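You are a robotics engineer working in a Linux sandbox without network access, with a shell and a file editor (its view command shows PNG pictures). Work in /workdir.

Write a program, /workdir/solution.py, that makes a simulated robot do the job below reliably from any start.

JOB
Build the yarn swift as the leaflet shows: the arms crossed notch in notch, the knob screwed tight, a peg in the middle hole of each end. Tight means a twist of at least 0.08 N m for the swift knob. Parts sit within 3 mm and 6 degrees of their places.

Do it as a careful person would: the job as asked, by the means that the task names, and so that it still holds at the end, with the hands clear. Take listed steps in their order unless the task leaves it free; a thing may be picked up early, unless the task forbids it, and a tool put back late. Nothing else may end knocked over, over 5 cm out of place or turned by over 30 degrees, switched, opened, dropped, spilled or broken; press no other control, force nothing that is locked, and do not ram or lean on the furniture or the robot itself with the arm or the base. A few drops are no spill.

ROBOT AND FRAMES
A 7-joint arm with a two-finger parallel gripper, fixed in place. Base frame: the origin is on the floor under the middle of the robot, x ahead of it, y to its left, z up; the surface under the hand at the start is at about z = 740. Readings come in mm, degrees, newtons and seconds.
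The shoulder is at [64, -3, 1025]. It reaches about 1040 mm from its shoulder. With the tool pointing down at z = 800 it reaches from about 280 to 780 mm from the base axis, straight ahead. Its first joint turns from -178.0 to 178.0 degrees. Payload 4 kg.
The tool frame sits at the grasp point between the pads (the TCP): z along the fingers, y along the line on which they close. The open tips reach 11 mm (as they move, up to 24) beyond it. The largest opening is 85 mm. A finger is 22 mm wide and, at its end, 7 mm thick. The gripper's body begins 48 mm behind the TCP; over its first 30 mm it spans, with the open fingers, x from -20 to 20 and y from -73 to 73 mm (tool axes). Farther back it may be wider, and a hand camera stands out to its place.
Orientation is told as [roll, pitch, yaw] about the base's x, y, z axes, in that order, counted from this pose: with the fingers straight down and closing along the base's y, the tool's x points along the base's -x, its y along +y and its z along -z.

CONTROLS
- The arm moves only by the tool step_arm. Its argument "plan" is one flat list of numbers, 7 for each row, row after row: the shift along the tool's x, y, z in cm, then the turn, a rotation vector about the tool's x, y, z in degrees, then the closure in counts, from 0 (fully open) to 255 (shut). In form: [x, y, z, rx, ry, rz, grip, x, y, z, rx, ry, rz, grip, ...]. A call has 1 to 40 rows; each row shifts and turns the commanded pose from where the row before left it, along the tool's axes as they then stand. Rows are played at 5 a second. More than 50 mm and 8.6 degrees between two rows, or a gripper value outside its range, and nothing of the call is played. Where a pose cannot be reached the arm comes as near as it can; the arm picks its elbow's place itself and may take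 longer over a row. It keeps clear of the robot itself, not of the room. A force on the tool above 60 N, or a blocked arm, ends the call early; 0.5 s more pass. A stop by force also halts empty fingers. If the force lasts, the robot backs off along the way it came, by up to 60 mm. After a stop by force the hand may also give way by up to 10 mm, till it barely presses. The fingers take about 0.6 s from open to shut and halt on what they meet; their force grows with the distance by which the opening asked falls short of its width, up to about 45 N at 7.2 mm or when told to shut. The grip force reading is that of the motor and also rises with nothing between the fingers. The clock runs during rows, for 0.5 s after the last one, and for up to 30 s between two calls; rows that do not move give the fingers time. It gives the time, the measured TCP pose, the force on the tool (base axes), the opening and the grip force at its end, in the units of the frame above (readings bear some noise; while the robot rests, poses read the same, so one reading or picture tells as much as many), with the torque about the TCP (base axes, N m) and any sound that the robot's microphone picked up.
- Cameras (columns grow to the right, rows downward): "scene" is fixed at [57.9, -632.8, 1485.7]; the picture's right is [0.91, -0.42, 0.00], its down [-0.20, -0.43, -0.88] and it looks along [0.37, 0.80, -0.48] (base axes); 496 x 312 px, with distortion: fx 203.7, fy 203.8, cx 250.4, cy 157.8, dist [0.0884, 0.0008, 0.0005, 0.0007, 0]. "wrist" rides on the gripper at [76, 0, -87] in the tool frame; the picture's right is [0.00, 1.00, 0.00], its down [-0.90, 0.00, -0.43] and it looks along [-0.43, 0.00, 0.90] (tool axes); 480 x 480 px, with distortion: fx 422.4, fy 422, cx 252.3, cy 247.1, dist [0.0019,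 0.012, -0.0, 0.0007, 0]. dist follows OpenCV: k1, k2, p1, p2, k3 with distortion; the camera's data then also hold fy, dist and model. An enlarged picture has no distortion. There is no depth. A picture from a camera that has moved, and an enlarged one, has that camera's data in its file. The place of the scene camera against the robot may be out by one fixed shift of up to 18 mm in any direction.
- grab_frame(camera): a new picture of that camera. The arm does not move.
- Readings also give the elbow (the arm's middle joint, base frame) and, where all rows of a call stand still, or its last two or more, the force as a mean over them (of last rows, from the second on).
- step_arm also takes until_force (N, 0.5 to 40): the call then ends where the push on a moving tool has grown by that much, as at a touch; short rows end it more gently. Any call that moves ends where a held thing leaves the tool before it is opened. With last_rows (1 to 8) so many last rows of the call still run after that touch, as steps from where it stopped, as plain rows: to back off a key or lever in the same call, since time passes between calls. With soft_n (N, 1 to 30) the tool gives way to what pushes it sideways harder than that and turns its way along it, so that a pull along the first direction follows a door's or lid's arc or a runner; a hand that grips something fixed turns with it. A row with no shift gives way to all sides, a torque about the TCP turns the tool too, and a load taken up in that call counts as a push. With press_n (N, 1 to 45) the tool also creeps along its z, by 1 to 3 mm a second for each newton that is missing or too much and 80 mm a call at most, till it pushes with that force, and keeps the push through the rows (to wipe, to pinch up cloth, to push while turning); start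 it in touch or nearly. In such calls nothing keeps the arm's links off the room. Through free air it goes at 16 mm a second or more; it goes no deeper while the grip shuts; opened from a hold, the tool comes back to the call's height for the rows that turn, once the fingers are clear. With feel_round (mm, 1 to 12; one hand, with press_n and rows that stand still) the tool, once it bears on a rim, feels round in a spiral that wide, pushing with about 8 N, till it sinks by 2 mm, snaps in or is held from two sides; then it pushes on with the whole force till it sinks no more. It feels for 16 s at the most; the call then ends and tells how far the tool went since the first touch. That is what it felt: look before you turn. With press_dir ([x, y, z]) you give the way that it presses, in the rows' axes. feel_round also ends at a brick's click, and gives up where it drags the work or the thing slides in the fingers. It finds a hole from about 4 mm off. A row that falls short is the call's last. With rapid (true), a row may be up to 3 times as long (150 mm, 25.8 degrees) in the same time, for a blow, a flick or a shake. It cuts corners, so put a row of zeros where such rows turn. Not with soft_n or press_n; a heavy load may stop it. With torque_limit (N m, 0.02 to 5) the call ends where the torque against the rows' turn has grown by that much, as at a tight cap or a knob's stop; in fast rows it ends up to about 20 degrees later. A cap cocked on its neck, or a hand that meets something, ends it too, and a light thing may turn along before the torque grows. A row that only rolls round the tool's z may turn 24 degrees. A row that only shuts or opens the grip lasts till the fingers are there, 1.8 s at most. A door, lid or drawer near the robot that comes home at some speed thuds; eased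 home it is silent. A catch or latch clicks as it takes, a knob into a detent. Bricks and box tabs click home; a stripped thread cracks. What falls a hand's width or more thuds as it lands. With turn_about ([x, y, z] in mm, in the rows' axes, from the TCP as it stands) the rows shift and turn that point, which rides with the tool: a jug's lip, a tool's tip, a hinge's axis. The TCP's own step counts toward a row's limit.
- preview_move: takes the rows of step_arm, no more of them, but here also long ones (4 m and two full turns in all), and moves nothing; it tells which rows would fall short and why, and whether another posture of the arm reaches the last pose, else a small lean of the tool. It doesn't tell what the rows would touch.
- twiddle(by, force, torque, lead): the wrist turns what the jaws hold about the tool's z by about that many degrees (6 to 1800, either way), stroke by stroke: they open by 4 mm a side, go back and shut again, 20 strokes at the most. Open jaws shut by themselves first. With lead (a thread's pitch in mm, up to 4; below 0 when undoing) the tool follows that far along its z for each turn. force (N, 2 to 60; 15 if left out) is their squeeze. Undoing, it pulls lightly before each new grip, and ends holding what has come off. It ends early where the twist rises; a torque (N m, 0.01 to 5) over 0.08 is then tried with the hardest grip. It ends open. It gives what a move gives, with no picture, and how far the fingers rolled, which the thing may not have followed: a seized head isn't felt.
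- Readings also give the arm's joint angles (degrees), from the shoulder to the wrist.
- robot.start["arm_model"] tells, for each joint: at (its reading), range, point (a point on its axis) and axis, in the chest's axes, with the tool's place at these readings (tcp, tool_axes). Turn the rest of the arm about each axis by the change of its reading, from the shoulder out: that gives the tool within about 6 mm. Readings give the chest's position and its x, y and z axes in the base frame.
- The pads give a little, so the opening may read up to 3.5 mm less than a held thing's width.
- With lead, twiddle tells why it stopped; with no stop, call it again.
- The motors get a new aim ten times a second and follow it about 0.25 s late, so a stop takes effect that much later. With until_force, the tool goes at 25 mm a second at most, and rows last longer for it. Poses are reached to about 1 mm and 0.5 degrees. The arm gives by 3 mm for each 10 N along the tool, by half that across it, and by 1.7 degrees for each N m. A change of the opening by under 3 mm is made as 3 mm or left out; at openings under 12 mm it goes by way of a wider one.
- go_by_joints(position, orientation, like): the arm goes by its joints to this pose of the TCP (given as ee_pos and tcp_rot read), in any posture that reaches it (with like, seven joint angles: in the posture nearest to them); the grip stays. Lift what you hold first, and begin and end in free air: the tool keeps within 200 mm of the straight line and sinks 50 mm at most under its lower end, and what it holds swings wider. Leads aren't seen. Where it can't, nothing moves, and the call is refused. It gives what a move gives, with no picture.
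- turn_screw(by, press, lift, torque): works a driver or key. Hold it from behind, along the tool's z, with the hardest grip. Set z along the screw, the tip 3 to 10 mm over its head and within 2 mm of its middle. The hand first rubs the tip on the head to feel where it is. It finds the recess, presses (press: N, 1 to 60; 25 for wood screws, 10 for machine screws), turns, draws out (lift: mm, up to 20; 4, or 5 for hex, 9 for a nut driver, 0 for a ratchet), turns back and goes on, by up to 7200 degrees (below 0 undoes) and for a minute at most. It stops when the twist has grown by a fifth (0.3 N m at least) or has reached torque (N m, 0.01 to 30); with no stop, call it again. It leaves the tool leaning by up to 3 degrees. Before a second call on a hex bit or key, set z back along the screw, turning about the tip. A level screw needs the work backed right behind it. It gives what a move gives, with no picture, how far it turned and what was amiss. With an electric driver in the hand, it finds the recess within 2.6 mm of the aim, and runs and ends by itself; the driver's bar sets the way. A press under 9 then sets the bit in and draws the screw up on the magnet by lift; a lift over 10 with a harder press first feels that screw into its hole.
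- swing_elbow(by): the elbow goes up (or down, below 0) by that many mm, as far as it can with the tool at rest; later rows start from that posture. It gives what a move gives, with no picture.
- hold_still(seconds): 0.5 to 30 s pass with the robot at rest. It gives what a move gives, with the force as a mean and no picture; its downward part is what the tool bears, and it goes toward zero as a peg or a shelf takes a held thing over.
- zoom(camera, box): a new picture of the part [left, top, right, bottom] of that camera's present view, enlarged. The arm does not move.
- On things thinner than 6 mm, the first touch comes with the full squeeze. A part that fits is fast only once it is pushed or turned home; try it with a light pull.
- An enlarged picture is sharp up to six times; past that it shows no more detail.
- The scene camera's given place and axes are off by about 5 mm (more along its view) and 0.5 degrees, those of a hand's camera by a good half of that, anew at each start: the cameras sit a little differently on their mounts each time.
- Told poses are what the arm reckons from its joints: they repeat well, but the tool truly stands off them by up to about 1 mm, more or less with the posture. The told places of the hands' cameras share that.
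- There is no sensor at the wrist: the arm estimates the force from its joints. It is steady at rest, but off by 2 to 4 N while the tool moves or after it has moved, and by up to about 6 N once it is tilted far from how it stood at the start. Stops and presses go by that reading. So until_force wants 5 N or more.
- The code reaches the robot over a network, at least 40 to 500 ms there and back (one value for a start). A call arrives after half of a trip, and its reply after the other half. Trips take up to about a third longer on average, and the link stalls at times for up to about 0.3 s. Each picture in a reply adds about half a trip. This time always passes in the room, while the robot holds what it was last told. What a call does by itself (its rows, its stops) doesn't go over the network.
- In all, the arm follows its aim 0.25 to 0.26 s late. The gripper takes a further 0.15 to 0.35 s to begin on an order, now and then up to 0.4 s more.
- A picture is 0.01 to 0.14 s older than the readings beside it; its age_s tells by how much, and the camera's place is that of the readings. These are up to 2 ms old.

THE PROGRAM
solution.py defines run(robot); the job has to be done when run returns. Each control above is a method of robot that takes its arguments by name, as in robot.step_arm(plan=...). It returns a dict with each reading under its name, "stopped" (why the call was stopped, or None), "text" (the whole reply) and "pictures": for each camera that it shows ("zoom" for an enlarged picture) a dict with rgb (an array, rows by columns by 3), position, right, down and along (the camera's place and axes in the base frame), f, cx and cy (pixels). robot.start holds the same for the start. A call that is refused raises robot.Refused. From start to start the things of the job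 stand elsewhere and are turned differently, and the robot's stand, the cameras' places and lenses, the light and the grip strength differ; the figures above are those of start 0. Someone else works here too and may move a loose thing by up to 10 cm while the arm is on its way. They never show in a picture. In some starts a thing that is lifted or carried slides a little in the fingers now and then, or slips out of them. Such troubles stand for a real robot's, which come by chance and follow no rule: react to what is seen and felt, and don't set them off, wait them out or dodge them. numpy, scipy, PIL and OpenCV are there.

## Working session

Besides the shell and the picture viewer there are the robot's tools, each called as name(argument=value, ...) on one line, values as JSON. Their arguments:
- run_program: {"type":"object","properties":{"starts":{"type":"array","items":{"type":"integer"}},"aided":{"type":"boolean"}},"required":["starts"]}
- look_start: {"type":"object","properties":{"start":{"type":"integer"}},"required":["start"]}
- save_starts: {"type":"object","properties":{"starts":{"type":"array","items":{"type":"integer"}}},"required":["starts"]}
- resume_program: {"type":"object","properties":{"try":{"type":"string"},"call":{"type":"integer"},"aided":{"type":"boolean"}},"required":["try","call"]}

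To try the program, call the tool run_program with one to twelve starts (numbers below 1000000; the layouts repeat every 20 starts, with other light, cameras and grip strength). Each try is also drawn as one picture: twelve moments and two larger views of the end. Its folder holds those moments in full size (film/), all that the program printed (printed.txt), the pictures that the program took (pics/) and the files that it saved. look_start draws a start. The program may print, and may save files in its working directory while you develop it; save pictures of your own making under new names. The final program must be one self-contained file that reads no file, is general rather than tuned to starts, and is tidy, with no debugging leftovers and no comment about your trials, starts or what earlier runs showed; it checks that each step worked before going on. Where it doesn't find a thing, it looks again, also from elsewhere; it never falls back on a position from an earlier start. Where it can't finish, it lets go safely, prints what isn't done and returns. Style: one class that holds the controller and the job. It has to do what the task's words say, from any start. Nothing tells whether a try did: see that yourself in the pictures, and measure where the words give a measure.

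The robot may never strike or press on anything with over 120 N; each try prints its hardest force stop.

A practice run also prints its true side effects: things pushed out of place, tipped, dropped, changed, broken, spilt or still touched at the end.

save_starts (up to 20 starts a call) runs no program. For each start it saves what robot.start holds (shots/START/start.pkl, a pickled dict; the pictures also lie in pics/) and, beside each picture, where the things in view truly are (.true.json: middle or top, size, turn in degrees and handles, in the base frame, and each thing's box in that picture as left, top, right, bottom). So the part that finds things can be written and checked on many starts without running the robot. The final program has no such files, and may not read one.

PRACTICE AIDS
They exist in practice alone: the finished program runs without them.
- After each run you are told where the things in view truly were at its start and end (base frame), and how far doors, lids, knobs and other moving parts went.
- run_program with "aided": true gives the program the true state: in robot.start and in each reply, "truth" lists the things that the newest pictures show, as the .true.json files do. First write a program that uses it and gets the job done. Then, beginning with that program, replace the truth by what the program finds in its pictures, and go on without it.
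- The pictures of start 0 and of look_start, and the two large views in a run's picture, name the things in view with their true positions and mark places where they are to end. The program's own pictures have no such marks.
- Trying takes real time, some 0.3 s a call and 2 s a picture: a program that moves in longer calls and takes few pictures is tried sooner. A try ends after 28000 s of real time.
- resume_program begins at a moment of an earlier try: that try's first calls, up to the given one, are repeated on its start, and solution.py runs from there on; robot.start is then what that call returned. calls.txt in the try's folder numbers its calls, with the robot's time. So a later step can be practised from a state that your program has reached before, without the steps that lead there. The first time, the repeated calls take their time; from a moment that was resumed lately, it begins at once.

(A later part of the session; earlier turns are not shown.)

```bash
cd /workdir; cat src/c_arm.py; grep -n "^    def \|^def \|^class " src/d_job.py
```

```text
# ---------------------------------------------------------------- the robot's arm

def links_of(start):
    """The shoulder's place, the lengths of the links, and joint ranges that keep off stretched postures."""
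    model = start["arm_model"]
    points = np.array(model["point"] + [model["tcp"]]) + start["chest position"]
    low, high = np.array(model["range"]).T
    low[3], low[5] = 14, 6
    return SimpleNamespace(shoulder=np.r_[points[0, :2], points[1, 2]], low=low, high=high,
                           lengths=norm(points[[3, 5, 7]] - points[[1, 3, 5]], axis=1))


def posture(links, tool):
    """The joint angles, with the elbow straight up, that reach a pose; None where there are none."""
    (upper, fore, hand), along = links.lengths, tool[:3, 2]
    wrist = tool[:3, 3] - hand * along - links.shoulder
    cosine = (wrist @ wrist - upper ** 2 - fore ** 2) / (2 * upper * fore)
    if abs(cosine) > 1:
        return None
    elbow = np.arccos(cosine)
    lift = np.arccos(wrist[2] / norm(wrist)) - np.arctan2(fore * np.sin(elbow), upper + fore * cosine)
    outward = unit(wrist * FLAT)
    forearm, sideways = outward * np.sin(lift + elbow) + Z * np.cos(lift + elbow), np.cross(Z, outward)
    twist = np.arctan2(-along @ sideways, along @ np.cross(sideways, forearm))
    hinge = sideways * np.cos(twist) + np.cross(sideways, forearm) * np.sin(twist)
    roll = np.arctan2(np.cross(hinge, tool[:3, 1]) @ along, -hinge @ tool[:3, 1])
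    joints = np.degrees([np.arctan2(wrist[1], wrist[0]), lift, 0, elbow, twist,
                         np.arccos(np.clip(forearm @ along, -1, 1)), roll])
    return joints if ((joints > links.low) & (joints < links.high)).all() else None


def strain(links, tool):
    """How awkward a pose is for the arm: infinite at or near the limits of its joints."""
    joints = posture(links, tool)
    margin = -1 if joints is None else min((joints - links.low).min(), (links.high - joints).min())
    return np.inf if margin < 8 else 30 / margin + abs(joints[4]) / 60 + abs(joints[6]) / 90


def passable(links, poses):
    """Whether the arm can follow these poses without a jump in any joint."""
    joints = [posture(links, pose) for pose in poses]
    return all(angles is not None for angles in joints) and np.abs(np.diff(joints, axis=0)).max() < 50


def line(start, end, step, long_way=False):
    """Poses along a straight move, at most step mm apart, from the start to the end."""
    first = tool_angles(start[:3, :3])
    change, shift = wrap(tool_angles(end[:3, :3]) - first), end[:3, 3] - start[:3, 3]
    change[0] -= long_way * np.copysign(360, change[0])
    count = 1 + int(max(norm(shift) / step, np.abs(change).sum() / np.clip(step / 4, 1, 8)))
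    return [pose_of(start[:3, 3] + share * shift, tool_axes(*first + share * change))
            for share in np.linspace(0, 1, count + 1)]


def raised(pose, rise):
    return shifted(pose, Z * rise)


def gap_between(pose, other):
    """The distance and the angle between two poses."""
    return norm(difference(pose, other).reshape(2, 3), axis=1)
5:def arm_grasps(pose):
19:def turned_grasps(kind, pose):
33:def balanced(pose, tool):
38:def section_of(pose):
43:def tipping(pose, way, offset, yaw):
57:def spun(pose, axis, step=15):
61:def orbited(pose, centre, angle, axis=Z):
66:def onto_axis(pose, target):
71:class SwiftBuilder:
74:    def __init__(self, robot):
88:    def note(self, reply):
101:    def follow(self, poses, gain=0.4, **options):
121:    def move(self, goal, step=20, **options):
124:    def rise(self, height, step=20):
127:    def set_opening(self, opening):
132:    def settle(self, goal, rises=(), again=3):
141:    def feel_to(self, goal, step=5, limit=8):
152:    def route(self, start, goal):
164:    def travel(self, goal):
175:    def hub(self):
180:    def unwind(self):
193:    def ground(self, points):
203:    def room(self, tool, opening, skip=None, load=None):
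221:    def free(self, tool):
226:    def accessible(self, tool, opening, margin, skip=None):
234:    def others(self, name):
237:    def look(self, point=None, width=None):
246:    def viewpoint(self, target, span, aside=0, lean=25):
258:    def looks(self, *wishes, width=None):
271:    def refit(self, name, views, spread, reach, guesses=()):
280:    def still_there(self, name, view):
285:    def check_hold(self, views):
304:    def glance(self, picture):
310:    def guesses(self, kind, view, point, turns, height=0):
316:    def sightings(self, name, view):
341:    def vacant(self, name, pose):
350:    def unrest(self, name, pose):
357:    def rough_fits(self, name, views, guesses):
369:    def lay(self, name, views):
377:    def confirm(self, name, guesses):
394:    def sweep(self, near=None):
407:    def find(self, name, near=None):
424:    def seek(self, name):
431:    def sort_arms(self):
440:    def find_pegs(self):
460:    def calibrate_camera(self):
483:    def survey(self):
503:    def look_round(self):
533:    def supposing(self, parts):
539:    def top_side(self, name):
543:    def grasps(self, name):
555:    def delivery(self, name, tool, goals, margins=(8, 3)):
564:    def plan(self, name, goals):
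577:    def approach(self, name, tool, opening):
596:    def grasp(self, name, goals):
615:    def lift(self):
624:    def release(self, back=0):
634:    def free_spots(self, name, axes):
642:    def parkings(self, name, tool):
657:    def put_down(self):
674:    def park(self, name):
682:    def way_to_tip(self, name):
699:    def tip(self, name):
721:    def drag(self, name, way):
730:    def shove(self, name, way):
757:    def clear_ways(self, name):
772:    def elbow_room(self, name):
777:    def uncover(self, name):
805:    def take(self, name, goals):
819:    def fetch(self, name, goals):
830:    def seat(self, name):
841:    def seated(self, name):
848:    def skew(self, name):
852:    def hole(self, arm, end):
857:    def peg_in(self, arm, end):
865:    def cross(self, arms=ARMS):
870:    def turned_cross(self, *angles):
876:    def track_cross(self, arm, views, reach, turns=(0,)):
888:    def turn_cross(self, angle):
923:    def make_way(self):
929:    def sight_stud(self):
940:    def fit_arm(self, name):
976:    def roll(self, angle, **options):
980:    def start_thread(self):
1000:    def tighten(self):
1020:    def fit_knob(self):
1037:    def spare_peg(self):
1045:    def sight_hole(self, arm, end, reach, turns=(0,)):
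1055:    def lower_peg(self, arm, end, entry):
1083:    def insert_peg(self, arm, end, goal):
1096:    def fit_peg(self, arm, end):
1116:    def square_cross(self):
1123:    def undone(self):
1133:    def build(self):
1155:    def let_go(self):
1168:    def run(self):
1192:def run(robot):
```

```bash
cd /workdir; sed -n '/def track_cross/,$p' src/d_job.py
```

```text
    def track_cross(self, arm, views, reach, turns=(0,)):
        """Follow the turn of the cross by one of its arms. Gives that arm as seen, tipped or not; None if it is not."""
        pose = self.parts[arm]
        found = max((fit(views, "arm", orbited(pose, pose[:3, 3], angle), (1, 1, 0.05, 1.5, 1.5, 3), reach, self.others(arm))
                     for angle in turns), key=lambda found: found.score * (found.amount > 12))
        if found.score < GOOD_FIT or found.amount <= 12:
            return None
        lags = [wrap(4 * (heading(found.pose[:3, 0]) - heading(self.parts.get(name, pose)[:3, 0]))) / 4 for name in ARMS]
        self.parts = self.turned_cross(*[lag - (name != arm) * np.clip(lag, -NOTCH_PLAY, NOTCH_PLAY)
                                         for name, lag in zip(ARMS, lags)])
        return found.pose

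    def turn_cross(self, angle):
        """Lead the cross round between loosely open fingers; False where there is no room for that."""
        before, members, centre = self.parts, self.cross(), self.parts["foot"][:3, 3]
        loose = [(kind_of(name), pose) for name, pose in before.items() if name not in ("foot", *members)
                 and norm((pose[:3, 3] - centre) * FLAT) > 5]
        arms = [name for name in members if name in ARMS]
        stages = [self.supposing(self.turned_cross(share * angle)) for share in np.linspace(0, 1, 7)]
        gaps = [min((gap_of("arm", stage.parts[arm], *other) for arm, other in product(arms, loose)), default=100)
                for stage in stages]
        if min(gaps) < min(gaps[0], 4) - 1:
            return False
        choices = [(arm, pose_of(place(before[arm], 85 * end * X) + 17 * Z, tool_axes(heading(before[arm][:3, 0]) + yaw)))
                   for arm, end, yaw in product(arms, (1, -1), (0, 180))]
        for arm, tool in sorted(choices, key=lambda choice: strain(self.links, choice[1])):
            arc = [orbited(tool, centre, step) for step in np.linspace(0, angle + np.copysign(1.3, angle), 3 + int(abs(angle)))]
            if passable(self.links, arc) and all(stage.accessible(orbited(tool, centre, share * angle), OPENINGS["arm"], 5)
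                                                 for share, stage in zip(np.linspace(0, 1, 7), stages)):
                break
        else:
            return False
        self.set_opening(OPENINGS["arm"])
        self.travel(raised(tool, HOVER))
        if not self.feel_to(tool):
            raise RuntimeError(f"something is in the way beside the {arm}")
        self.set_opening(ARM_WIDTH + 4)
        self.follow([self.aim] + arc, until_force=10)
        self.set_opening(OPENINGS["arm"])
        self.rise(HOVER)
        self.parts = self.turned_cross(angle)
        if self.track_cross(arm, [self.look()], 8, (0, 4, -4)) is None:
            raise RuntimeError("the cross did not turn as it should")
        return True

    # ------------------------------------------------------------ the job

    def make_way(self):
        """Move the knob aside if the cross would cover it."""
        reach = np.abs(place(inv(self.seat("lower arm")), self.parts["knob"][:3, 3])[:2])
        if reach.min() < 55 and reach.max() < ARM_LENGTH / 2 + 50:
            self.park("knob")

    def sight_stud(self):
        """Measure the held part, the foot, and the arm that is to be crossed, from just beside the stud."""
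        view = self.look()
        self.check_hold([view])
        if not self.refit("foot", [view], (1.5, 1.5, 0.02, 0.02, 0.02, 0.01), 3):
            raise RuntimeError("the foot is not where it was")
        if self.held == "upper arm":
            turned = [self.turned_cross(angle)["lower arm"] for angle in (3, -3)]
            if not self.refit("lower arm", [view], (1.5, 1.5, 0.02, 0.02, 0.02, 1), 3, turned):
                raise RuntimeError("the lower arm is not where it was")

    def fit_arm(self, name):
        """Put an arm on the stud: the lower one along the board, the upper one across it, notch in notch."""
        def goals(_=None):
            return spun(self.seat(name), Z, 180)

        def seating(rise):
            return raised(min(goals(), key=lambda goal: gap_between(goal, chosen)[1]) @ inv(self.in_hand), rise)

        def above(rise):
            return self.tool[2, 3] > seating(rise)[2, 3]

        chosen, stud = self.fetch(name, goals), STUD_TOP - WASHER_TOP
        for _ in range(4):
            beside = 45 * seating(0)[:3, 1] * FLAT
            self.travel(shifted(seating(stud + 20), beside * np.sign(beside @ (self.tool - seating(0))[:3, 3])))
            self.sight_stud()
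            self.travel(seating(stud + 16))
            self.settle(seating(stud + 2), (5, 2.5))
            self.feel_to(seating(0.3), 1.5, 6)
            # The arm may catch on the stud's tip, on its shoulder and on the edges of the notch.
            for _ in range(3):
                if above(5):
                    self.follow([self.aim] * 2, press_n=6, feel_round=2)
            if not above(ARM_HEIGHT / 2 + 3):
                break
            self.rise(seating(stud + 20)[2, 3] - self.tool[2, 3], 3)
        else:
            raise RuntimeError(f"the {name} does not go on the stud")
        view = self.release()
        guesses = [raised(onto_axis(self.parts[name], self.seat(name)), rise) for rise in (0, ARM_HEIGHT / 2)]
        if not (self.refit(name, [view], (1.5, 1.5, 2, 1, 1, 1.5), 3, guesses) and self.seated(name)):
            raise RuntimeError(f"the {name} does not sit on the stud")
        self.parts[name] = onto_axis(self.parts[name], self.seat(name))
        self.refit(name, [view], (1, 1, 0.02, 0.02, 0.02, 1), 2)
        self.handled = None

    def roll(self, angle, **options):
        return self.follow([self.aim @ pose_of(axes=turn(Z * share * angle))
                            for share in np.linspace(0, 1, 2 + abs(angle) // 12)], **options)

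    def start_thread(self):
        """Bring the held knob onto the stud, turn it back and then forward; False where its thread does not take."""
        axes = tool_axes(heading(self.links.shoulder - self.seat("knob")[:3, 3]) + 30)

        def seating(rise):
            return pose_of(self.seat("knob")[:3, 3] + Z * rise - axes @ self.in_hand[:3, 3], axes)

        stud = STUD_TOP - KNOB_SEAT
        self.travel(shifted(seating(stud + 25), -45 * axes[:, 0]))
        self.sight_stud()
        if angle_between(self.in_hand[:3, 2], -Z) > 2.5 or norm(self.in_hand[:2, 3]) > 1.5:
            return False
        self.travel(seating(stud + 16))
        self.settle(seating(stud + 2), (5, 2.5))
        self.feel_to(seating(stud - 4), 1, 6)
        self.follow([self.aim] * 3, press_n=4)
        self.roll(-120, press_n=4)
        self.roll(280, press_n=4)
        return self.tool[2, 3] < seating(stud - 3.5)[2, 3] or not self.feel_to(raised(self.aim, 25), 2)

    def tighten(self):
        """Screw the knob down till the twist rises, centring the hand on it between the turns."""
        self.held = None
        for _ in range(8):
            left = self.parts["knob"][2, 3] - self.seat("knob")[2, 3]
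            angle = float(np.clip(left / THREAD_PITCH * 360 + 180, 360, 720))
            stopped = self.note(self.robot.twiddle(by=angle, force=15, torque=KNOB_TORQUE, lead=THREAD_PITCH))
            self.set_opening(OPENINGS["knob"])
            guesses = [raised(self.seat("knob"), max(0, left - drop)) for drop in (0, 2.5, 5)]
            if not self.refit("knob", [self.look()], (1, 1, 3, 0.1, 0.1, 0.01), 3, guesses):
                break
            if stopped and "torque" in stopped and self.seated("knob"):
                self.tight = True
                break
            self.settle(pose_of(self.parts["knob"][:3, 3] + Z * KNOB_HEIGHT, tool_axes(tool_angles(self.tool[:3, :3])[0])))
        self.rise(HOVER)
        if not self.tight:
            raise RuntimeError("the knob did not come tight")
        self.handled = None

    def fit_knob(self):
        """Start the knob on the thread, unless it is on it already, and tighten it."""
        def goals(_):
            return spun(onto_axis(self.parts["knob"], self.seat("knob")), Z, 90)

        for _ in range(5):
            offset = (self.parts["knob"] - self.seat("knob"))[:3, 3]
            if norm(offset * FLAT) < 3 and offset[2] < STUD_TOP - KNOB_SEAT - 3:
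                self.parts["knob"] = raised(self.seat("knob"), offset[2])
                self.take("knob", goals)
                return self.tighten()
            self.fetch("knob", goals)
            if self.start_thread():
                return self.tighten()
            self.put_down()
        raise RuntimeError("the knob does not go on the stud")

    def spare_peg(self):
        """A peg that is in no hole yet: one that stands if there is one, and the nearest to the foot."""
        spare = [name for name in PEGS if name not in self.cross()]
        if not self.parts.keys() & spare:
            self.find(spare[0])
        return min(self.parts.keys() & spare, key=lambda name: (
            tilt_of(self.parts[name]) > 18, norm((self.parts[name] - self.parts["foot"])[:2, 3])))

    def sight_hole(self, arm, end, reach, turns=(0,)):
        """Measure the held peg and the mouth of its hole in the same pictures."""
        mouth = place(self.hole(arm, end), Z * PIN_LENGTH)
        views = [self.look(), self.look(mouth, 115)]
        self.check_hold(views)
        seen = self.track_cross(arm, views, reach, turns)
        if seen is None:
            raise RuntimeError(f"the {arm} is not where it was")
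        return place(seen, (end * MIDDLE_HOLE, 0, np.copysign(ARM_HEIGHT / 2, seen[2, 2])))

    def lower_peg(self, arm, end, entry):
        """Step the held peg down from the pose that has it at the mouth of its hole; False where it has to start anew.

        A peg that rubs tips the cross too lightly to be felt, so the hand stops to look after each step. Its aim
        follows the mean of the misses, since chasing each one would make the joints hunt.
        """
        depth, outset, levels = PEG_DEPTH - 11 * PEG_STEP, PEG_OUTSET, []
        self.move(raised(entry, PEG_STEP - depth), 5)
        for count in range(1, 24):
            self.move(raised(entry, -depth), gain=0)
            mouth = self.sight_hole(arm, end, 3, (0, 1.5, -1.5))
            outward = unit((mouth - self.parts[arm][:3, 3]) * FLAT)
            miss = self.parts[self.held][:3, 3] - (mouth + outset * outward - depth * Z)
            if depth < 0:
                levels.append(mouth[2])
            if depth < 0 and count > 2 and norm(miss * FLAT) > 1.5:
                break
            if depth > 0 and mouth[2] < np.median(levels) - TIP_LIMIT:
                depth -= 2 * PEG_STEP
                self.move(raised(entry, -depth), 1, gain=0)
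                entry, outset = shifted(entry, PEG_OUTSET * outward), outset + PEG_OUTSET
            elif depth >= PEG_DEPTH:
                return True
            entry = shifted(entry, -np.clip(miss, -1, 1) / min(count + 0.5, 7))
            depth += PEG_STEP
        self.move(raised(entry, PEG_DEPTH), 1)
        return False

    def insert_peg(self, arm, end, goal):
        """Bring the held peg upright over its hole, and lower it in."""
        def entry():
            return onto_axis(tool @ self.in_hand, pose_of(mouth)) @ inv(self.in_hand)

        tool, mouth = goal @ inv(self.in_hand), place(self.hole(arm, end), Z * PIN_LENGTH)
        for _ in range(4):
            self.travel(raised(entry(), 20))
            mouth = self.sight_hole(arm, end, 8, (0, 3, -3))
            if self.lower_peg(arm, end, entry()):
                return
        raise RuntimeError(f"the {self.held} does not go into its hole")

    def fit_peg(self, arm, end):
        """Stand a peg in a middle hole. The camera sees best with the hand across the arm, next best in line with it."""
        def goals(tool):
            upright = onto_axis(self.parts[name], self.hole(arm, end))
            angle = heading(self.parts[arm][:3, 0]) - heading((upright @ inv(self.parts[name]) @ tool)[:3, 1])
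            ways = spun(orbited(upright, upright[:3, 3], angle), Z, 90)
            return ways[::2] if self.delivery(name, tool, ways[::2]) is not None else ways[1::2]

        name = self.spare_peg()
        goal = self.fetch(name, goals)
        self.insert_peg(arm, end, goal)
        view = self.release()
        self.track_cross(arm, [view], 5)
        self.parts[name] = self.hole(arm, end)
        if not self.refit(name, [view], (2, 2, 3, 2, 2, 0.01), 4) or self.peg_in(arm, end) != name:
            raise RuntimeError(f"the {name} does not stand in its hole")
        self.parts[name], self.handled = self.hole(arm, end), None
        if self.heard_fall:
            raise RuntimeError("something was heard to fall")

    def square_cross(self):
        """Turn the cross back to the board's direction if it has been spun."""
        for _ in range(4):
            skew = self.skew("lower arm")
            if abs(skew) < SKEW_LIMIT or not self.turn_cross(np.clip(-skew, -45, 45)):
                return

    def undone(self):
        """What the job still lacks, by what was last seen."""
        lacks = [f"the {name} is not on the stud" for name in ARMS if not self.seated(name)]
        if not (self.tight and self.seated("knob")):
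            lacks.append("the knob is not tight")
        if self.seated("lower arm") and abs(self.skew("lower arm")) > SKEW_LIMIT + 1:
            lacks.append("the cross stands askew")
        empty = sum(not self.peg_in(*hole) for hole in HOLES)
        return lacks + [f"no peg stands in {empty} of the middle holes"] * (empty > 0)

    def build(self):
        """Take the leaflet's steps in their order, leaving out those that are done."""
        if not self.surveyed:
            self.survey()
        for name in ("foot", *ARMS, "knob"):
            if name not in self.parts:
                self.find(name)
        if not self.seated("lower arm"):
            self.make_way()
        for name in ARMS:
            if not self.seated(name):
                self.fit_arm(name)
        if not (self.tight and self.seated("knob")):
            self.fit_knob()
        self.square_cross()
        # The far hole, which is the hardest to see, comes first; that next to the bench's edge comes last.
        for hole in sorted(HOLES, key=lambda hole: -place(inv(self.board), self.hole(*hole)[:3, 3])[1]):
            if not self.peg_in(*hole):
                self.fit_peg(*hole)
        self.square_cross()
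        self.look_round()

    def let_go(self):
        """Set down whatever is held, and rise clear with the hand open."""
        try:
            if self.held:
                self.put_down()
        except (RuntimeError, LookupError):
            if self.held:
                self.feel_to(raised(self.tool, -self.room(self.tool, self.opening, self.held, self.in_hand)[1]))
        self.held = None
        self.set_opening(max(self.opening, OPENINGS["peg"]))
        self.unwind()
        self.set_opening(WIDE_OPEN)

    def run(self):
        self.unwind()
        troubled = False
        for _ in range(12):
            try:
                if troubled:
                    self.let_go()
                    if self.surveyed:
                        self.look_round()
                troubled = False
                self.build()
                if not self.undone():
                    break
            except (RuntimeError, self.robot.Refused) as trouble:
                print(f"Trying again, as {trouble}.")
                troubled = True
            except LookupError as trouble:
                print(f"Giving up, as {trouble}.")
                break
        self.let_go()
        lacks = self.undone()
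        print("Not done: " + "; ".join(lacks) + "." if lacks else "The swift is built.")


def run(robot):
    SwiftBuilder(robot).run()
```

```bash
cd /workdir; sed -n 1,232p src/d_job.py
```

```text
# ---------------------------------------------------------------- ways to hold and to lay parts

def arm_grasps(pose):
    """Tool poses across an arm, each with a cost: best beside its notch, with the camera over the bore."""
    square = min(pose[:3, 1], pose[:3, 2], key=lambda axis: abs(axis[2]))
    acrosses = [square] + [unit(np.cross(Z, pose[:3, 0]))] * int(abs(square[2]) > 0.2)
    depths = (17, 23) if abs(pose[2, 2]) > 0.9 else (25,)
    holds = [(32, 0), (50, 0), (40, 20), (70, 0), (45, -20)] + [(offset, 0) for offset in (100, 135, 165, 188, -188)]
    for (rank, ((offset, lean), across, depth)), side in product(enumerate(product(holds, acrosses, depths)), (1, -1)):
        x = side * pose[:3, 0]
        z = np.cross(x, across) * -np.sign(np.cross(x, across)[2])
        y = np.cross(z, x)
        cost = 2 * rank + 12 * (depth != depths[0])
        yield cost, pose_of(pose[:3, 3] - offset * x - depth * z, turn(y * lean) @ np.c_[x, y, z])


def turned_grasps(kind, pose):
    """Tool poses that close squarely on a turned part's axis, each with a cost."""
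    axis = pose[:3, 2]
    yaws = range(0, 360, 15) if abs(axis[2]) > 0.95 else (heading(axis), heading(-axis))
    if axis[2] > 0.95:
        offset, heights, leans = (0, 0, 0), GRIP_HEIGHTS[kind][:1], (15, 20, 25, 30, 10, 45, 0) if kind == "peg" else (0, 20, 35)
    else:
        offset, heights, leans = (4, 0, -17), GRIP_HEIGHTS[kind], (-28, -15, 0, -40, 15, 30, 50)
    for (rank, (height, lean)), yaw in product(enumerate(product(heights, leans)), yaws):
        axes = tool_axes(yaw, lean)
        axes = swing(axes[:, 1], axes[:, 1] - axes[:, 1] @ axis * axis) @ axes
        yield 2 * rank, pose_of(place(pose, Z * height) + axes @ offset, axes)


def balanced(pose, tool):
    """Whether a grasp is near enough to a part's middle to lift it; farther out, an arm twists out of the fingers."""
    return norm((tool - pose)[:2, 3]) < 88


def section_of(pose):
    """The width and the height of an arm as it lies."""
    return (ARM_WIDTH, ARM_HEIGHT) if abs(pose[2, 2]) > 0.7 else (ARM_HEIGHT, ARM_WIDTH)


def tipping(pose, way, offset, yaw):
    """Tool poses that tilt a lying arm onto its long edge, those that then hook it over, and its pose after that."""
    (width, height), axis = section_of(pose), np.cross(Z, way)
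    edge = pose[:3, 3] + way * width / 2 - Z * height / 2
    fingertip = pose_of(edge + offset * axis - way * width + Z * (height - TIPPING_BITE))
    grip = pose_of(fingertip[:3, 3] + way * width / 2 + Z * fingertip_reach(width), tool_axes(heading(axis) + yaw))
    tilting = [orbited(grip, edge, angle, axis) for angle in np.linspace(0, TIPPING_TILT, 8)]
    arc = [orbited(fingertip, edge, angle, axis)[:3, 3]
           for angle in np.linspace(TIPPING_TILT, heading((height, width)) + 15, 8)]
    hooking = [shifted(tilting[-1], point - arc[0] + way * TIPPING_SLACK / 2) for point in arc]
    hooking += [hooking[-1] @ pose_of(-back * Z) for back in (10, 20, 30)]
    return tilting, hooking, orbited(pose, edge, 90, axis)


def spun(pose, axis, step=15):
    return [nudged(pose, np.r_[0, 0, 0, axis * angle]) for angle in range(0, 360, step)]


def orbited(pose, centre, angle, axis=Z):
    """The pose turned about a line through a point."""
    return pose_of(centre, turn(axis * angle)) @ pose_of(-centre) @ pose


def onto_axis(pose, target):
    """A turned part's pose moved by the least turn onto that of a target."""
    return pose_of(target[:3, 3], swing(pose[:3, 2], target[:3, 2]) @ pose[:3, :3])


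class SwiftBuilder:
    """Drives the robot and builds the swift. A RuntimeError is a mishap to look into and then try again."""

    def __init__(self, robot):
        self.robot = robot
        self.links = links_of(robot.start)
        self.parts = {}
        self.held = self.handled = self.in_hand = self.board = self.block = None
        self.floor = TABLE + BOARD_THICKNESS
        self.asked = WIDE_OPEN
        self.calibrated = self.surveyed = self.tight = self.heard_fall = False
        self.note(robot.start)
        self.mount = told_mount(robot.start["pictures"]["wrist"], self.tool)
        self.hints = self.glance(robot.start["pictures"]["scene"])

    # ------------------------------------------------------------ moving

    def note(self, reply):
        """Take in the readings of a call, and tell why it stopped."""
        axes = Rotation.from_euler("xyz", reply["tcp_rot"], degrees=True).as_matrix() @ tool_axes(0)
        self.tool, self.force, self.opening = pose_of(reply["ee_pos"], axes), reply["ft_force"], reply["grip_width"]
        self.aim = self.tool
        self.heard_fall |= "thud" in str(reply.get("heard"))
        if self.held:
            self.parts[self.held] = self.tool @ self.in_hand
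            if self.opening < 8:
                name, self.held = self.held, None
                raise RuntimeError(f"the {name} slipped out of the fingers")
        return reply.get("stopped")

    def follow(self, poses, gain=0.4, **options):
        """Play the steps between these poses, and come to rest.

        The joints stick and slip, so only part of the error that is left goes into the start of the next move.
        """
        closure = max(0, round(255 * (1 - self.asked / WIDE_OPEN)))
        rows, reached = [], poses[0]
        for pose in poses[1:] + poses[-1:]:
            step = inv(reached) @ pose
            shift, rotation = step[:3, 3].round(1), turn_of(step[:3, :3]).round(2)
            rows.append([*shift / 10, *rotation, closure])
            reached = reached @ pose_of(shift, turn(rotation))
        for first in range(0, len(rows), 40):
            stopped = self.note(self.robot.step_arm(plan=np.ravel(rows[first:first + 40]).tolist(), **options))
            if stopped:
                return stopped
        if "press_n" not in options and (gap_between(self.tool, reached) < (3, 2)).all():
            self.aim = nudged(reached, gain * (len(poses) > 1) * difference(self.tool, reached))
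        return None

    def move(self, goal, step=20, **options):
        return self.follow(line(self.aim, goal, step), **options)

    def rise(self, height, step=20):
        self.move(raised(self.aim, height), step)

    def set_opening(self, opening):
        if opening != self.asked:
            self.asked = opening
            self.follow([self.aim])

    def settle(self, goal, rises=(), again=3):
        """Come down on a pose by way of these heights over it, and land anew while the hand ends beside it."""
        for rise in (*rises, 0):
            self.move(raised(goal, rise), 8)
        for _ in range(again):
            if (np.abs(difference(self.tool, goal)) < (0.35, 0.35, 0.5, 0.35, 0.35, 0.35)).all():
                break
            self.follow(line(self.aim, raised(goal, 2.5), 8) + line(raised(goal, 2.5), goal, 8))

    def feel_to(self, goal, step=5, limit=8):
        """Move gently to a pose; False where something is in the way."""
        before, last = self.force, self.tool
        for attempt in range(6):
            if not self.move(goal, step, until_force=limit):
                return gap_between(self.tool, goal)[0] < 4
            if norm(np.subtract(self.force, before)) > limit or attempt and gap_between(self.tool, last)[0] < 1:
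                break
            last = self.tool
        return gap_between(self.tool, goal)[0] < 1

    def route(self, start, goal):
        """The lowest clear way: straight up, across, and straight down."""
        step = 16 if self.held else 30
        lowest = min(start[2, 3], goal[2, 3])
        for height, long_way in product(np.arange(lowest, max(lowest + 1, TABLE + 360), 12), (False, True)):
            above = [raised(pose, max(0, height - pose[2, 3])) for pose in (start, goal)]
            legs = line(start, above[0], step), line(*above, step, long_way), line(above[1], goal, step)
            poses = sum(legs, [])
            if passable(self.links, poses) and all(self.free(pose) for pose in legs[1][:1] + legs[1][::-1]):
                return poses
        return None

    def travel(self, goal):
        poses = self.route(self.aim, goal)
        if not poses:
            legs = [self.route(self.aim, self.hub()), self.route(self.hub(), goal)]
            if not all(legs):
                raise RuntimeError("there is no clear way")
            poses = legs[0] + legs[1]
        stopped = self.follow(poses)
        if stopped or (gap_between(self.tool, goal) > (6, 3)).any():
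            raise RuntimeError(f"the hand did not arrive: {stopped or 'out of reach'}")

    def hub(self):
        """A high pose in the middle of the work, with room to turn."""
        outward = unit(((self.hints[0] if self.board is None else self.board[:3, 3]) - self.links.shoulder) * FLAT)
        return pose_of(self.links.shoulder * FLAT + 470 * outward + Z * (TABLE + 330), tool_axes(heading(-outward), 15))

    def unwind(self):
        """Rise, and go by the joints to the hub with the elbow straight up."""
        self.rise(max(0, TABLE + 240 - self.tool[2, 3]))
        goal = self.hub()
        angles = Rotation.from_matrix(goal[:3, :3] @ tool_axes(0)).as_euler("xyz", degrees=True)
        try:
            self.note(self.robot.go_by_joints(position=goal[:3, 3].tolist(), orientation=angles.tolist(),
                                              like=posture(self.links, goal).tolist()))
        except self.robot.Refused:
            self.move(goal)

    # ------------------------------------------------------------ room to move

    def ground(self, points):
        """The height of the table, the board or the pegs' block under points."""
        if self.board is None:
            return np.full(np.shape(points)[:-1], self.floor)
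        local = place(inv(self.board), points)[..., :2]
        heights = np.where(((local > BOARD_EDGES[0] - 4) & (local < BOARD_EDGES[1] + 4)).all(axis=-1), self.floor, TABLE)
        if self.block is not None:
            heights = heights + BLOCK_HEIGHT * (np.abs(local - self.block) < BLOCK_SIZE / 2 + 2).all(axis=-1)
        return heights

    def room(self, tool, opening, skip=None, load=None):
        """How far the hand, with a part in it, is from the other parts and the leaflet, and how high over the ground."""
        boxes = hand_boxes(opening)
        corners = place(tool, box_corners(boxes))
        if load is not None:
            corners = np.r_[corners, place(tool @ load, SURFACES[kind_of(skip)])]
        gaps = [100.0]
        if self.board is not None:
            behind = place(inv(self.board), corners)[:, 1]
            gaps.append((LEAFLET_DISTANCE + LEAFLET_SLOPE * (corners[:, 2] - TABLE) - behind).min())
        for kind, pose in self.others(skip):
            points = place(pose, SURFACES[kind])
            points = points[points[:, 2] > corners[:, 2].min() - 40]
            gaps.append(box_distance(boxes, place(inv(tool), points)).min(initial=100))
            if load is not None:
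                gaps.append(distance(kind_of(skip), place(inv(tool @ load), points)).min(initial=100))
        return min(gaps), (corners[:, 2] - self.ground(corners)).min()

    def free(self, tool):
        """Whether the hand as it is may pass through this pose."""
        gap, height = self.room(tool, self.opening, self.held, self.in_hand if self.held else None)
        return gap > 12 and height > 25

    def accessible(self, tool, opening, margin, skip=None):
        """Whether the open hand can come straight down to this pose."""
        rooms = (self.room(raised(tool, rise), opening, skip) for rise in (0, 20, 45, HOVER))
        return (np.isfinite(strain(self.links, raised(tool, HOVER)))
                and all(gap > margin and height > 1.5 for gap, height in rooms))

    # ------------------------------------------------------------ seeing
```

```bash
cd /workdir; sed -n 500,682p src/d_job.py; cat debug.py; cat mkstate.py
```

```text
            if name not in self.parts:
                self.seek(name)

    def look_round(self):
        """Check that every part is where it is thought to be; find those that are not, and one whose handling failed."""
        def in_place(name):
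            spread = (1.5, 1.5, 0.3, 0.3, 0.3, 0.3)
            fits = [fit([view], kind_of(name), self.parts[name], spread, 3, self.others(name)) for view in views]
            return name != self.handled and sum(found.amount * (found.score - GOOD_FIT) for found in fits) > 0

        def on_stud():
            return [arm for arm in ARMS if self.seated(arm) and any(
                self.track_cross(arm, views, 8, turns) is not None for turns in ((0, 3, -3), range(-42, 43, 4)))]

        self.set_opening(WIDE_OPEN)
        self.heard_fall = False
        views = list(self.looks(*[(place(self.board, (x, 0, 40)), 370) for x in (0, -170, 170)]))
        stack, foot, arms = self.cross() + ["knob"] * self.tight, self.parts["foot"], on_stud()
        if not self.refit("foot", views[:1], (3, 3, 0.02, 0.02, 0.02, 0.01), 5) and not arms:
            self.find("foot")
        shift = (self.parts["foot"] - foot)[:3, 3] * FLAT
        self.parts.update({name: shifted(self.parts[name], shift) for name in stack})
        sure = ["foot"] + ["knob", *ARMS] * self.tight + [arm for arm in on_stud() if arm != self.handled]
        astray = {name: self.parts[name] for name in self.parts if name not in sure and not in_place(name)}
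        self.parts = {name: pose for name, pose in self.parts.items() if name not in astray}
        for name in sorted(astray, key=lambda name: name in PEGS):
            self.parts[name] = astray[name]
            self.seek(name)
        self.handled = None
        self.sort_arms()

    # ------------------------------------------------------------ handling

    def supposing(self, parts):
        """A copy to plan with, which takes the parts to be elsewhere."""
        twin = copy(self)
        twin.parts = parts
        return twin

    def top_side(self, name):
        """The direction of that side of a part which belongs on top."""
        return self.parts[name][:3, 2] * (-1 if name == "upper arm" else 1)

    def grasps(self, name):
        """The grasps that the arm can reach, the easiest first, raised till the fingertips clear the ground."""
        kind, pose = kind_of(name), self.parts[name]
        tips = box_corners(hand_boxes(10 if kind == "peg" else 26)[[0, 4]])
        bottom = place(pose, SURFACES[kind])[:, 2].min()
        ranked = []
        for cost, tool in arm_grasps(pose) if kind == "arm" else turned_grasps(kind, pose):
            corners = place(tool, tips)
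            tool = raised(tool, max(0, (np.maximum(self.ground(corners), bottom) + 2.5 - corners[:, 2]).max()))
            ranked.append((cost + strain(self.links, tool), tool))
        return [tool for cost, tool in sorted(ranked, key=lambda entry: entry[0]) if np.isfinite(cost)]

    def delivery(self, name, tool, goals, margins=(8, 3)):
        """Of a part's goals, the one that is easiest to reach when it is held from this pose of the tool."""
        ends = [goal @ inv(self.parts[name]) @ tool for goal in goals]
        costs = [strain(self.links, end) if end[2, 2] < 0.05 and end[2, 0] > -0.7 else np.inf for end in ends]
        for margin, index in product(margins, np.argsort(costs)):
            if np.isfinite(costs[index]) and self.accessible(ends[index], OPENINGS[kind_of(name)], margin, name):
                return goals[index]
        return None

    def plan(self, name, goals):
        """A grasp and an opening with which a part can be taken to one of its goals, which depend on the grasp."""
        kind = kind_of(name)
        fits = (OPENINGS[kind], 7), (OPENINGS[kind], 3), (TIGHT_OPENINGS[kind], 1)
        for (opening, margin), tool in product(fits, self.grasps(name)):
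            if (self.accessible(tool, opening, margin)
                    and self.delivery(name, tool, goals(name, tool), [max(margin, 3)]) is not None):
                gaps = [self.room(raised(tool, rise), opening, name, inv(tool) @ self.parts[name])[0]
                        for rise in (0, 15, 30, 45)]
                if min(gaps) > min(gaps[0], 0) - 3:
                    return tool, opening
        return None

    def approach(self, name, tool, opening):
        """Come down round a part, following small moves of it; False where it is not as it was thought to be."""
        def goal():
            return self.parts[name] @ inv(in_hand)

        def seen():
            return self.still_there(name, self.look()) and gap_between(goal(), tool)[1] < 20

        in_hand, self.handled = inv(tool) @ self.parts[name], name
        self.set_opening(opening)
        self.travel(raised(tool, HOVER))
        if seen():
            if opening < OPENINGS[kind_of(name)]:
                self.settle(raised(goal(), 32))
            if self.feel_to(raised(goal(), 6)) and seen():
                self.settle(goal(), (3,))
                return True
        return False

    def grasp(self, name, goals):
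        """Shut the fingers on a part, following it if it is moved meanwhile; False where no grasp will do."""
        for _ in range(5):
            plan, before = self.plan(name, goals), self.parts[name]
            if plan is None:
                return False
            tool, opening = plan
            if self.approach(name, tool, opening):
                self.set_opening(0)
                if self.opening > 12:
                    self.held, self.in_hand = name, inv(self.tool) @ self.parts[name]
                    return True
                self.set_opening(opening)
            self.rise(tool[2, 3] + HOVER - self.tool[2, 3])
            if gap_between(self.parts[name], before)[1] < 90:
                self.set_opening(WIDE_OPEN)
                self.find(name)
        raise RuntimeError(f"the {name} could not be gripped")

    def lift(self):
        name, start = self.held, self.aim
        self.feel_to(raised(start, 25), limit=10)
        if self.tool[2, 3] < start[2, 3] + 16:
            self.move(start, 5)
            self.release()
            raise RuntimeError(f"the {name} is caught")
        self.check_hold([self.look()])

    def release(self, back=0):
        """Open the fingers, a little at first, draw them back and up, and look."""
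        name, self.held = self.held, None
        self.set_opening(self.opening + 5)
        self.set_opening(OPENINGS[kind_of(name)])
        if back:
            self.move(self.aim @ pose_of(-back * Z), 8)
        self.rise(HOVER - back)
        return self.look()

    def free_spots(self, name, axes):
        """Poses for a part on the board, in easy reach and clear of the other parts and of the cross to be."""
        kind = kind_of(name)
        spots = product((0, 50, -30), (-115, -145, -170, -183)) if kind == "arm" else product((105, -105, 150, -150), (-70, 75))
        poses = [resting(kind, axes, spot) for spot in place(self.board, [(x, y, 0.3) for x, y in spots])
                 if norm((spot - self.links.shoulder) * FLAT) < self.links.lengths[:2].sum() - 45]
        return [pose for pose in poses if all(gap_of(kind, pose, *other) > 20 for other in self.others(name))]

    def parkings(self, name, tool):
        """Goals on the board that bring a part the right way up, or from which it can be brought so."""
        kind, pose, top = kind_of(name), self.parts[name], self.top_side(name)
        wrong = angle_between(top, Z)
        if kind != "arm":
            axes = (turn(tool[:3, 1] * 90) if kind == "knob" and wrong > 125 else swing(top, Z)) @ pose[:3, :3]
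            return [orbited(spot, place(spot, MIDDLES[kind]), angle)
                    for spot in self.free_spots(name, axes) for angle in range(0, 360, 30)]
        if not balanced(pose, tool):
            return []
        level = turn(Z * -self.skew(name)) @ levelled(kind, pose, 0)[:3, :3]
        spots = [spot for spot in self.free_spots(name, level) + self.free_spots(name, turn(Z * 180) @ level)
                 if self.held or (gap_between(spot, pose) > (10, 5)).any()]
        return [spot for spot in spots if wrong < 45 or self.supposing({**self.parts, name: spot}).way_to_tip(name)]

    def put_down(self):
        """Set the held part down on a free spot of the board."""
        name = self.held
        goal = self.delivery(name, self.tool, self.parkings(name, self.tool))
        if goal is None:
            raise RuntimeError(f"there is no place for the {name}")
        self.travel(raised(goal @ inv(self.in_hand), 35))
        self.check_hold([self.look()])
        goal = onto_axis(self.parts[name], goal) @ inv(self.in_hand)
        if self.feel_to(raised(goal, 3), 3, 6):
            self.settle(goal, again=1)
        view = self.release(30)
        if self.refit(name, [view], (3, 3, 1, 2, 2, 2), 4) and angle_between(self.top_side(name), Z) < 5:
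            self.lay(name, [view])
        else:
            self.find(name)

    def park(self, name):
        """Move a part to a free spot; False where no grasp will do."""
        if not self.grasp(name, self.parkings):
            return False
        self.lift()
        self.put_down()
        return True

    def way_to_tip(self, name):


# ================================================================ development wrapper
import pickle as _pk, time as _tm, traceback as _tb
np.set_printoptions(precision=2, suppress=True, linewidth=220)
_out = open('log.txt', 'w'); _views = []; _st = {'depth': 0, 'clock': 0, 'truth': None, 'n': 0}
def _log(*a): print('%6.1f' % _st['clock'], ' ' * _st['depth'], *a, file=_out, flush=True)
def _fmt(x):
    if isinstance(x, np.ndarray) and x.shape == (4, 4): return '<%s|%s>' % (' '.join('%.1f' % v for v in x[:3, 3]), ' '.join('%.1f' % v for v in tool_angles(x[:3, :3])))
    if isinstance(x, (str, int, float, bool, np.bool_)) or x is None: return str(x)
    return '.'
def _part(p): return '%s ax %s h %.1f' % (p[:3, 3], p[:3, 2] * 57.3, heading(p[:3, 0]))
def _truth(name, p):
    k = kind_of(name); m = place(p, MIDDLES[k])
    T = [t for t in _st['truth'] or [] if 'swift ' + k == t['name']]
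    if not T: return ''
    t = min(T, key=lambda t: norm(m - t['centre']) + (5 * abs(t['tilt'] - tilt_of(p)) / 180))
    return 'err %s tilt %s yaw %s' % ((m - t['centre']).round(1), t['tilt'], t['yaw'])
def _wrap(n):
    f = getattr(SwiftBuilder, n)
    def g(self, *a, **k):
        _log(n, *[_fmt(x) for x in a]); _st['depth'] += 1
        try: r = f(self, *a, **k)
        except Exception as e:
            _st['depth'] -= 1
            if not getattr(e, '_seen', 0): _log('!!', n, repr(e), '' if isinstance(e, (RuntimeError,)) else _tb.format_exc()); e._seen = 1
            raise
        _st['depth'] -= 1
        if n in ('feel_to', 'settle'): _log('  =', r, difference(self.tool, a[0]), 'F', self.force)
        elif n == 'check_hold': _log('  in hand', self.in_hand[:3, 3], self.in_hand[:3, 2] * 57.3, 'sc %.2f' % _st['fit'].score, 'w', self.opening, _truth(self.held, self.parts[self.held]))
        elif n == 'calibrate_camera': _log('  mount', self.mount[:3, 3], self.floor)
        elif n in ('confirm', 'refit'): _log('  =', r, 'sc %.2f n %.0f' % (_st['fit'].score, _st['fit'].amount), *([_part(self.parts[a[0]]), _truth(a[0], self.parts[a[0]])] if a[0] in self.parts else []))
        elif n == 'sight_hole':
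            u = unit((r - self.parts[a[0]][:3, 3]) * FLAT); d = self.parts[self.held][:3, 3] - r
            _log('  PEG rel r %.2f t %.2f z %.2f mouth z %.2f sc %.2f' % (d @ u, d @ np.cross(Z, u), d[2], r[2] - self.floor - 58, _st['fit'].score), [min(t['tilt'], 180 - t['tilt']) for t in _st['truth'] or [] if t['name'] == 'swift arm'])
        elif r is not None: _log('  =', _fmt(r))
        return r
    setattr(SwiftBuilder, n, g)
for _n in ('survey find confirm find_pegs calibrate_camera look_round grasp plan lift release put_down park fit_arm fit_knob fit_peg start_thread tighten '
           'tip drag shove sight_hole insert_peg lower_peg uncover turn_cross take feel_to settle check_hold refit unwind let_go').split() + globals().get('MORE', []):
    if hasattr(SwiftBuilder, _n): _wrap(_n)
_fit = fit
def fit(*a, **k):
    r = _fit(*a, **k); _st['fit'] = r; return r
_rough = SwiftBuilder.rough_fits
def _r(self, name, views, guesses):
    r = _rough(self, name, views, guesses)
    if r: _st['fit'] = r[0]; _log('rough', name, len(views), ' '.join('%.2f' % f.score for f in r[:4]), _part(r[0].pose))
    return r
SwiftBuilder.rough_fits = _r
_note = SwiftBuilder.note
def _n2(self, reply):
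    _st['clock'] = reply.get('clock', 0); _st['truth'] = reply.get('truth') or _st['truth']
    if reply.get('stopped') or reply.get('heard'): _log('STOP', (reply.get('stopped') or '').split(';')[0], reply.get('heard'), reply['ee_pos'], reply['ft_force'], reply.get('fingers rolled', ''))
    if _st['clock'] > globals().get('LIMIT', 1500): raise SystemError('too long')
    return _note(self, reply)
SwiftBuilder.note = _n2
def _look(self, point=None, width=None):
    if width is None: d = self.robot.grab_frame(camera='wrist'); p = d['pictures']['wrist']
    else:
        whole = make_view(self.robot.start["pictures"]["wrist"], self.tool, self.opening, self.mount)
        d = self.robot.zoom(camera='wrist', box=box_round(whole, point, width)); p = d['pictures']['zoom']
    _st['truth'] = d.get('truth') or _st['truth']
    _views.append(dict(picture=dict(p, rgb=cv2.imencode('.png', np.uint8(p['rgb']))[1]), tool=self.tool, opening=self.opening, mount=self.mount, parts=dict(self.parts), held=self.held,
                       in_hand=self.in_hand, truth=_st['truth'], floor=self.floor, board=self.board, block=self.block, tight=self.tight, clock=_st['clock']))
    _log('LOOK', len(_views) - 1, _fmt(self.tool), width or '')
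    return make_view(p, self.tool, self.opening, self.mount)
SwiftBuilder.look = _look
def run(robot):
    try:
        if 'STATE' in globals():
            import base64
            S = _pk.loads(base64.b64decode(STATE)); st = robot.start
            st['arm_model'] = S.pop('model'); st['chest position'] = S.pop('chest')
            st["pictures"] = {**robot.grab_frame(camera="wrist")["pictures"], **robot.grab_frame(camera="scene")["pictures"]}
            b = SwiftBuilder(robot); b.__dict__.update(S); b.surveyed = b.calibrated = True
            b.asked = 0 if b.held else b.opening; b.note(st)
        else: b = SwiftBuilder(robot)
        if 'HOOK' in globals() and HOOK(b): return
        b.run()
    except Exception: _log(_tb.format_exc()); print('CRASH')
    finally:
        _pk.dump(dict(views=_views, model=robot.start['arm_model'], chest=robot.start['chest position']), open('views.pkl', 'wb')); _log('cpu', _tm.process_time())
import sys,pickle,glob,base64
d=pickle.load(open(glob.glob('runs/%s*/views.pkl'%sys.argv[1])[0],'rb')); v=d['views'][int(sys.argv[2])]
S={k:v[k] for k in 'parts held in_hand mount floor board block tight home'.split() if k in v}; S.update(model=d['model'],chest=d['chest'])
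open('state.py','w').write('STATE = %r\n'%base64.b64encode(pickle.dumps(S)))
print(v['clock']); [print(l.strip()) for l in open(glob.glob('runs/%s*/calls.txt'%sys.argv[1])[0]) if abs(float(l.split()[1])-v['clock'])<4]
```

```bash
cd /workdir; cat an_peg2.py; cat /tmp/hook_044 2>/dev/null | head -60; python an_peg2.py 067_start22 | head -20
```

```text
import sys,re,glob
for f in sorted(sum([glob.glob('runs/%s*/log.txt'%a) for a in sys.argv[1:]],[])):
    new=False
    for l in open(f):
        if re.match(r'\s*[\d.]+ +insert_peg',l):
            print(); print(f[5:17].split('/')[0],l.split()[0],l.split()[2][0],'%2s'%l.split()[4],end=' '); new=True
        m=re.search(r'LOOK \d+ <.*\|(\S+) (\S+)',l)
        if m and new: print('%4.0f %2.0f'%(float(m[1]),float(m[2])),end=''); new=False; first=True
        m=re.search(r'PEG rel r (\S+) t (\S+) z (\S+) mouth z (\S+) sc \S+ (.*)',l)
        if m and float(m[3])<2.5: print('|%2.0f %4.1f %4.1f %4.1f%s'%(-float(m[3]),float(m[1]),float(m[2]),float(m[4]),'!'*int(max(eval(m[5]) or [0]))),end='')
print()
    rng=np.random.default_rng(1); name=b.held; b.held=None; home=b.tool.copy(); grip=inv(b.in_hand); u=direction(135); t=direction(45)
    TT(b); b.set_opening(b.opening+5); b.parts[name]=b.hole('lower arm',1)
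    for k in range(50):
        s,P=TT(b); _log('RES open ',k,s)
        if not any(abs(p['centre'][2]-845)<3 and norm(np.array(p['centre'])-(479,423,845))<12 for p in P): break
        b.set_opening(30); b.track_cross('lower arm',[b.look()],4); b.parts[name]=b.hole('lower arm',1)
        g=pose_of(b.parts[name][:3,3]+Z*72,tool_axes(-135,15)); b.settle(g,again=1); b.set_opening(0)
        b.held,b.in_hand=name,inv(b.tool)@b.parts[name]
        b.rise(18,3); _log('RES lifted',TT(b)[0])
        mouth=b.sight_hole('lower arm',1,4,(0,1.5,-1.5))
        def seating(depth,off): return onto_axis(b.tool@b.in_hand,pose_of(mouth*FLAT+off+Z*(b.floor+58-depth)))@inv(b.in_hand)
        off=u*rng.normal()*.3+t*rng.normal()*.3
        b.move(seating(-2,off),1); b.move(seating(0.5,off),1); m=b.sight_hole('lower arm',1,3); d=b.parts[name][:3,3]-m
        _log('RES drop from r %.2f t %.2f z %.2f'%(d@u,d@t,d[2]))
        b.held=None; b.set_opening(b.opening+3.2)
    return True
# ================================================================ development wrapper

067_start22 452.1 u -1 -135 15|-0  0.0 -0.0  0.0| 2 -0.0 -0.1  0.3| 4  0.0 -0.0 -0.0| 6 -0.0 -0.0 -0.0| 8 -0.1  0.0  0.1| 9  0.1 -0.0 -0.2|11  0.1  0.3 -0.0
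067_start22 520.0 l -1 -135 15|-2  0.1 -0.2 -0.4|-0  0.1 -0.1 -0.5| 2  0.0 -0.1 -0.5| 4  0.1  0.1 -0.6| 5  0.1  0.0 -0.5| 7  0.1  0.2 -0.2| 9  0.1  0.2 -0.4|11  0.2  0.2 -0.5
067_start22 587.3 l  1 -135 15|-1 -0.0  0.2 -0.6| 1  0.0  0.1 -0.6| 4  0.1 -0.0 -0.4| 5  0.0  0.2 -0.2| 8  0.1  0.1 -0.2|10 -0.0  0.2 -0.6|12  0.0  0.2 -0.3
067_start22 648.2 u  1  135 15|-1 -0.0  0.2 -0.3| 1 -0.1  0.2 -0.2| 3 -0.2 -0.2 -0.1| 5 -0.1 -0.2 -0.2| 7 -0.0 -0.1 -0.3|10  0.0 -0.0 -0.1|12  0.0 -0.4 -0.1
```

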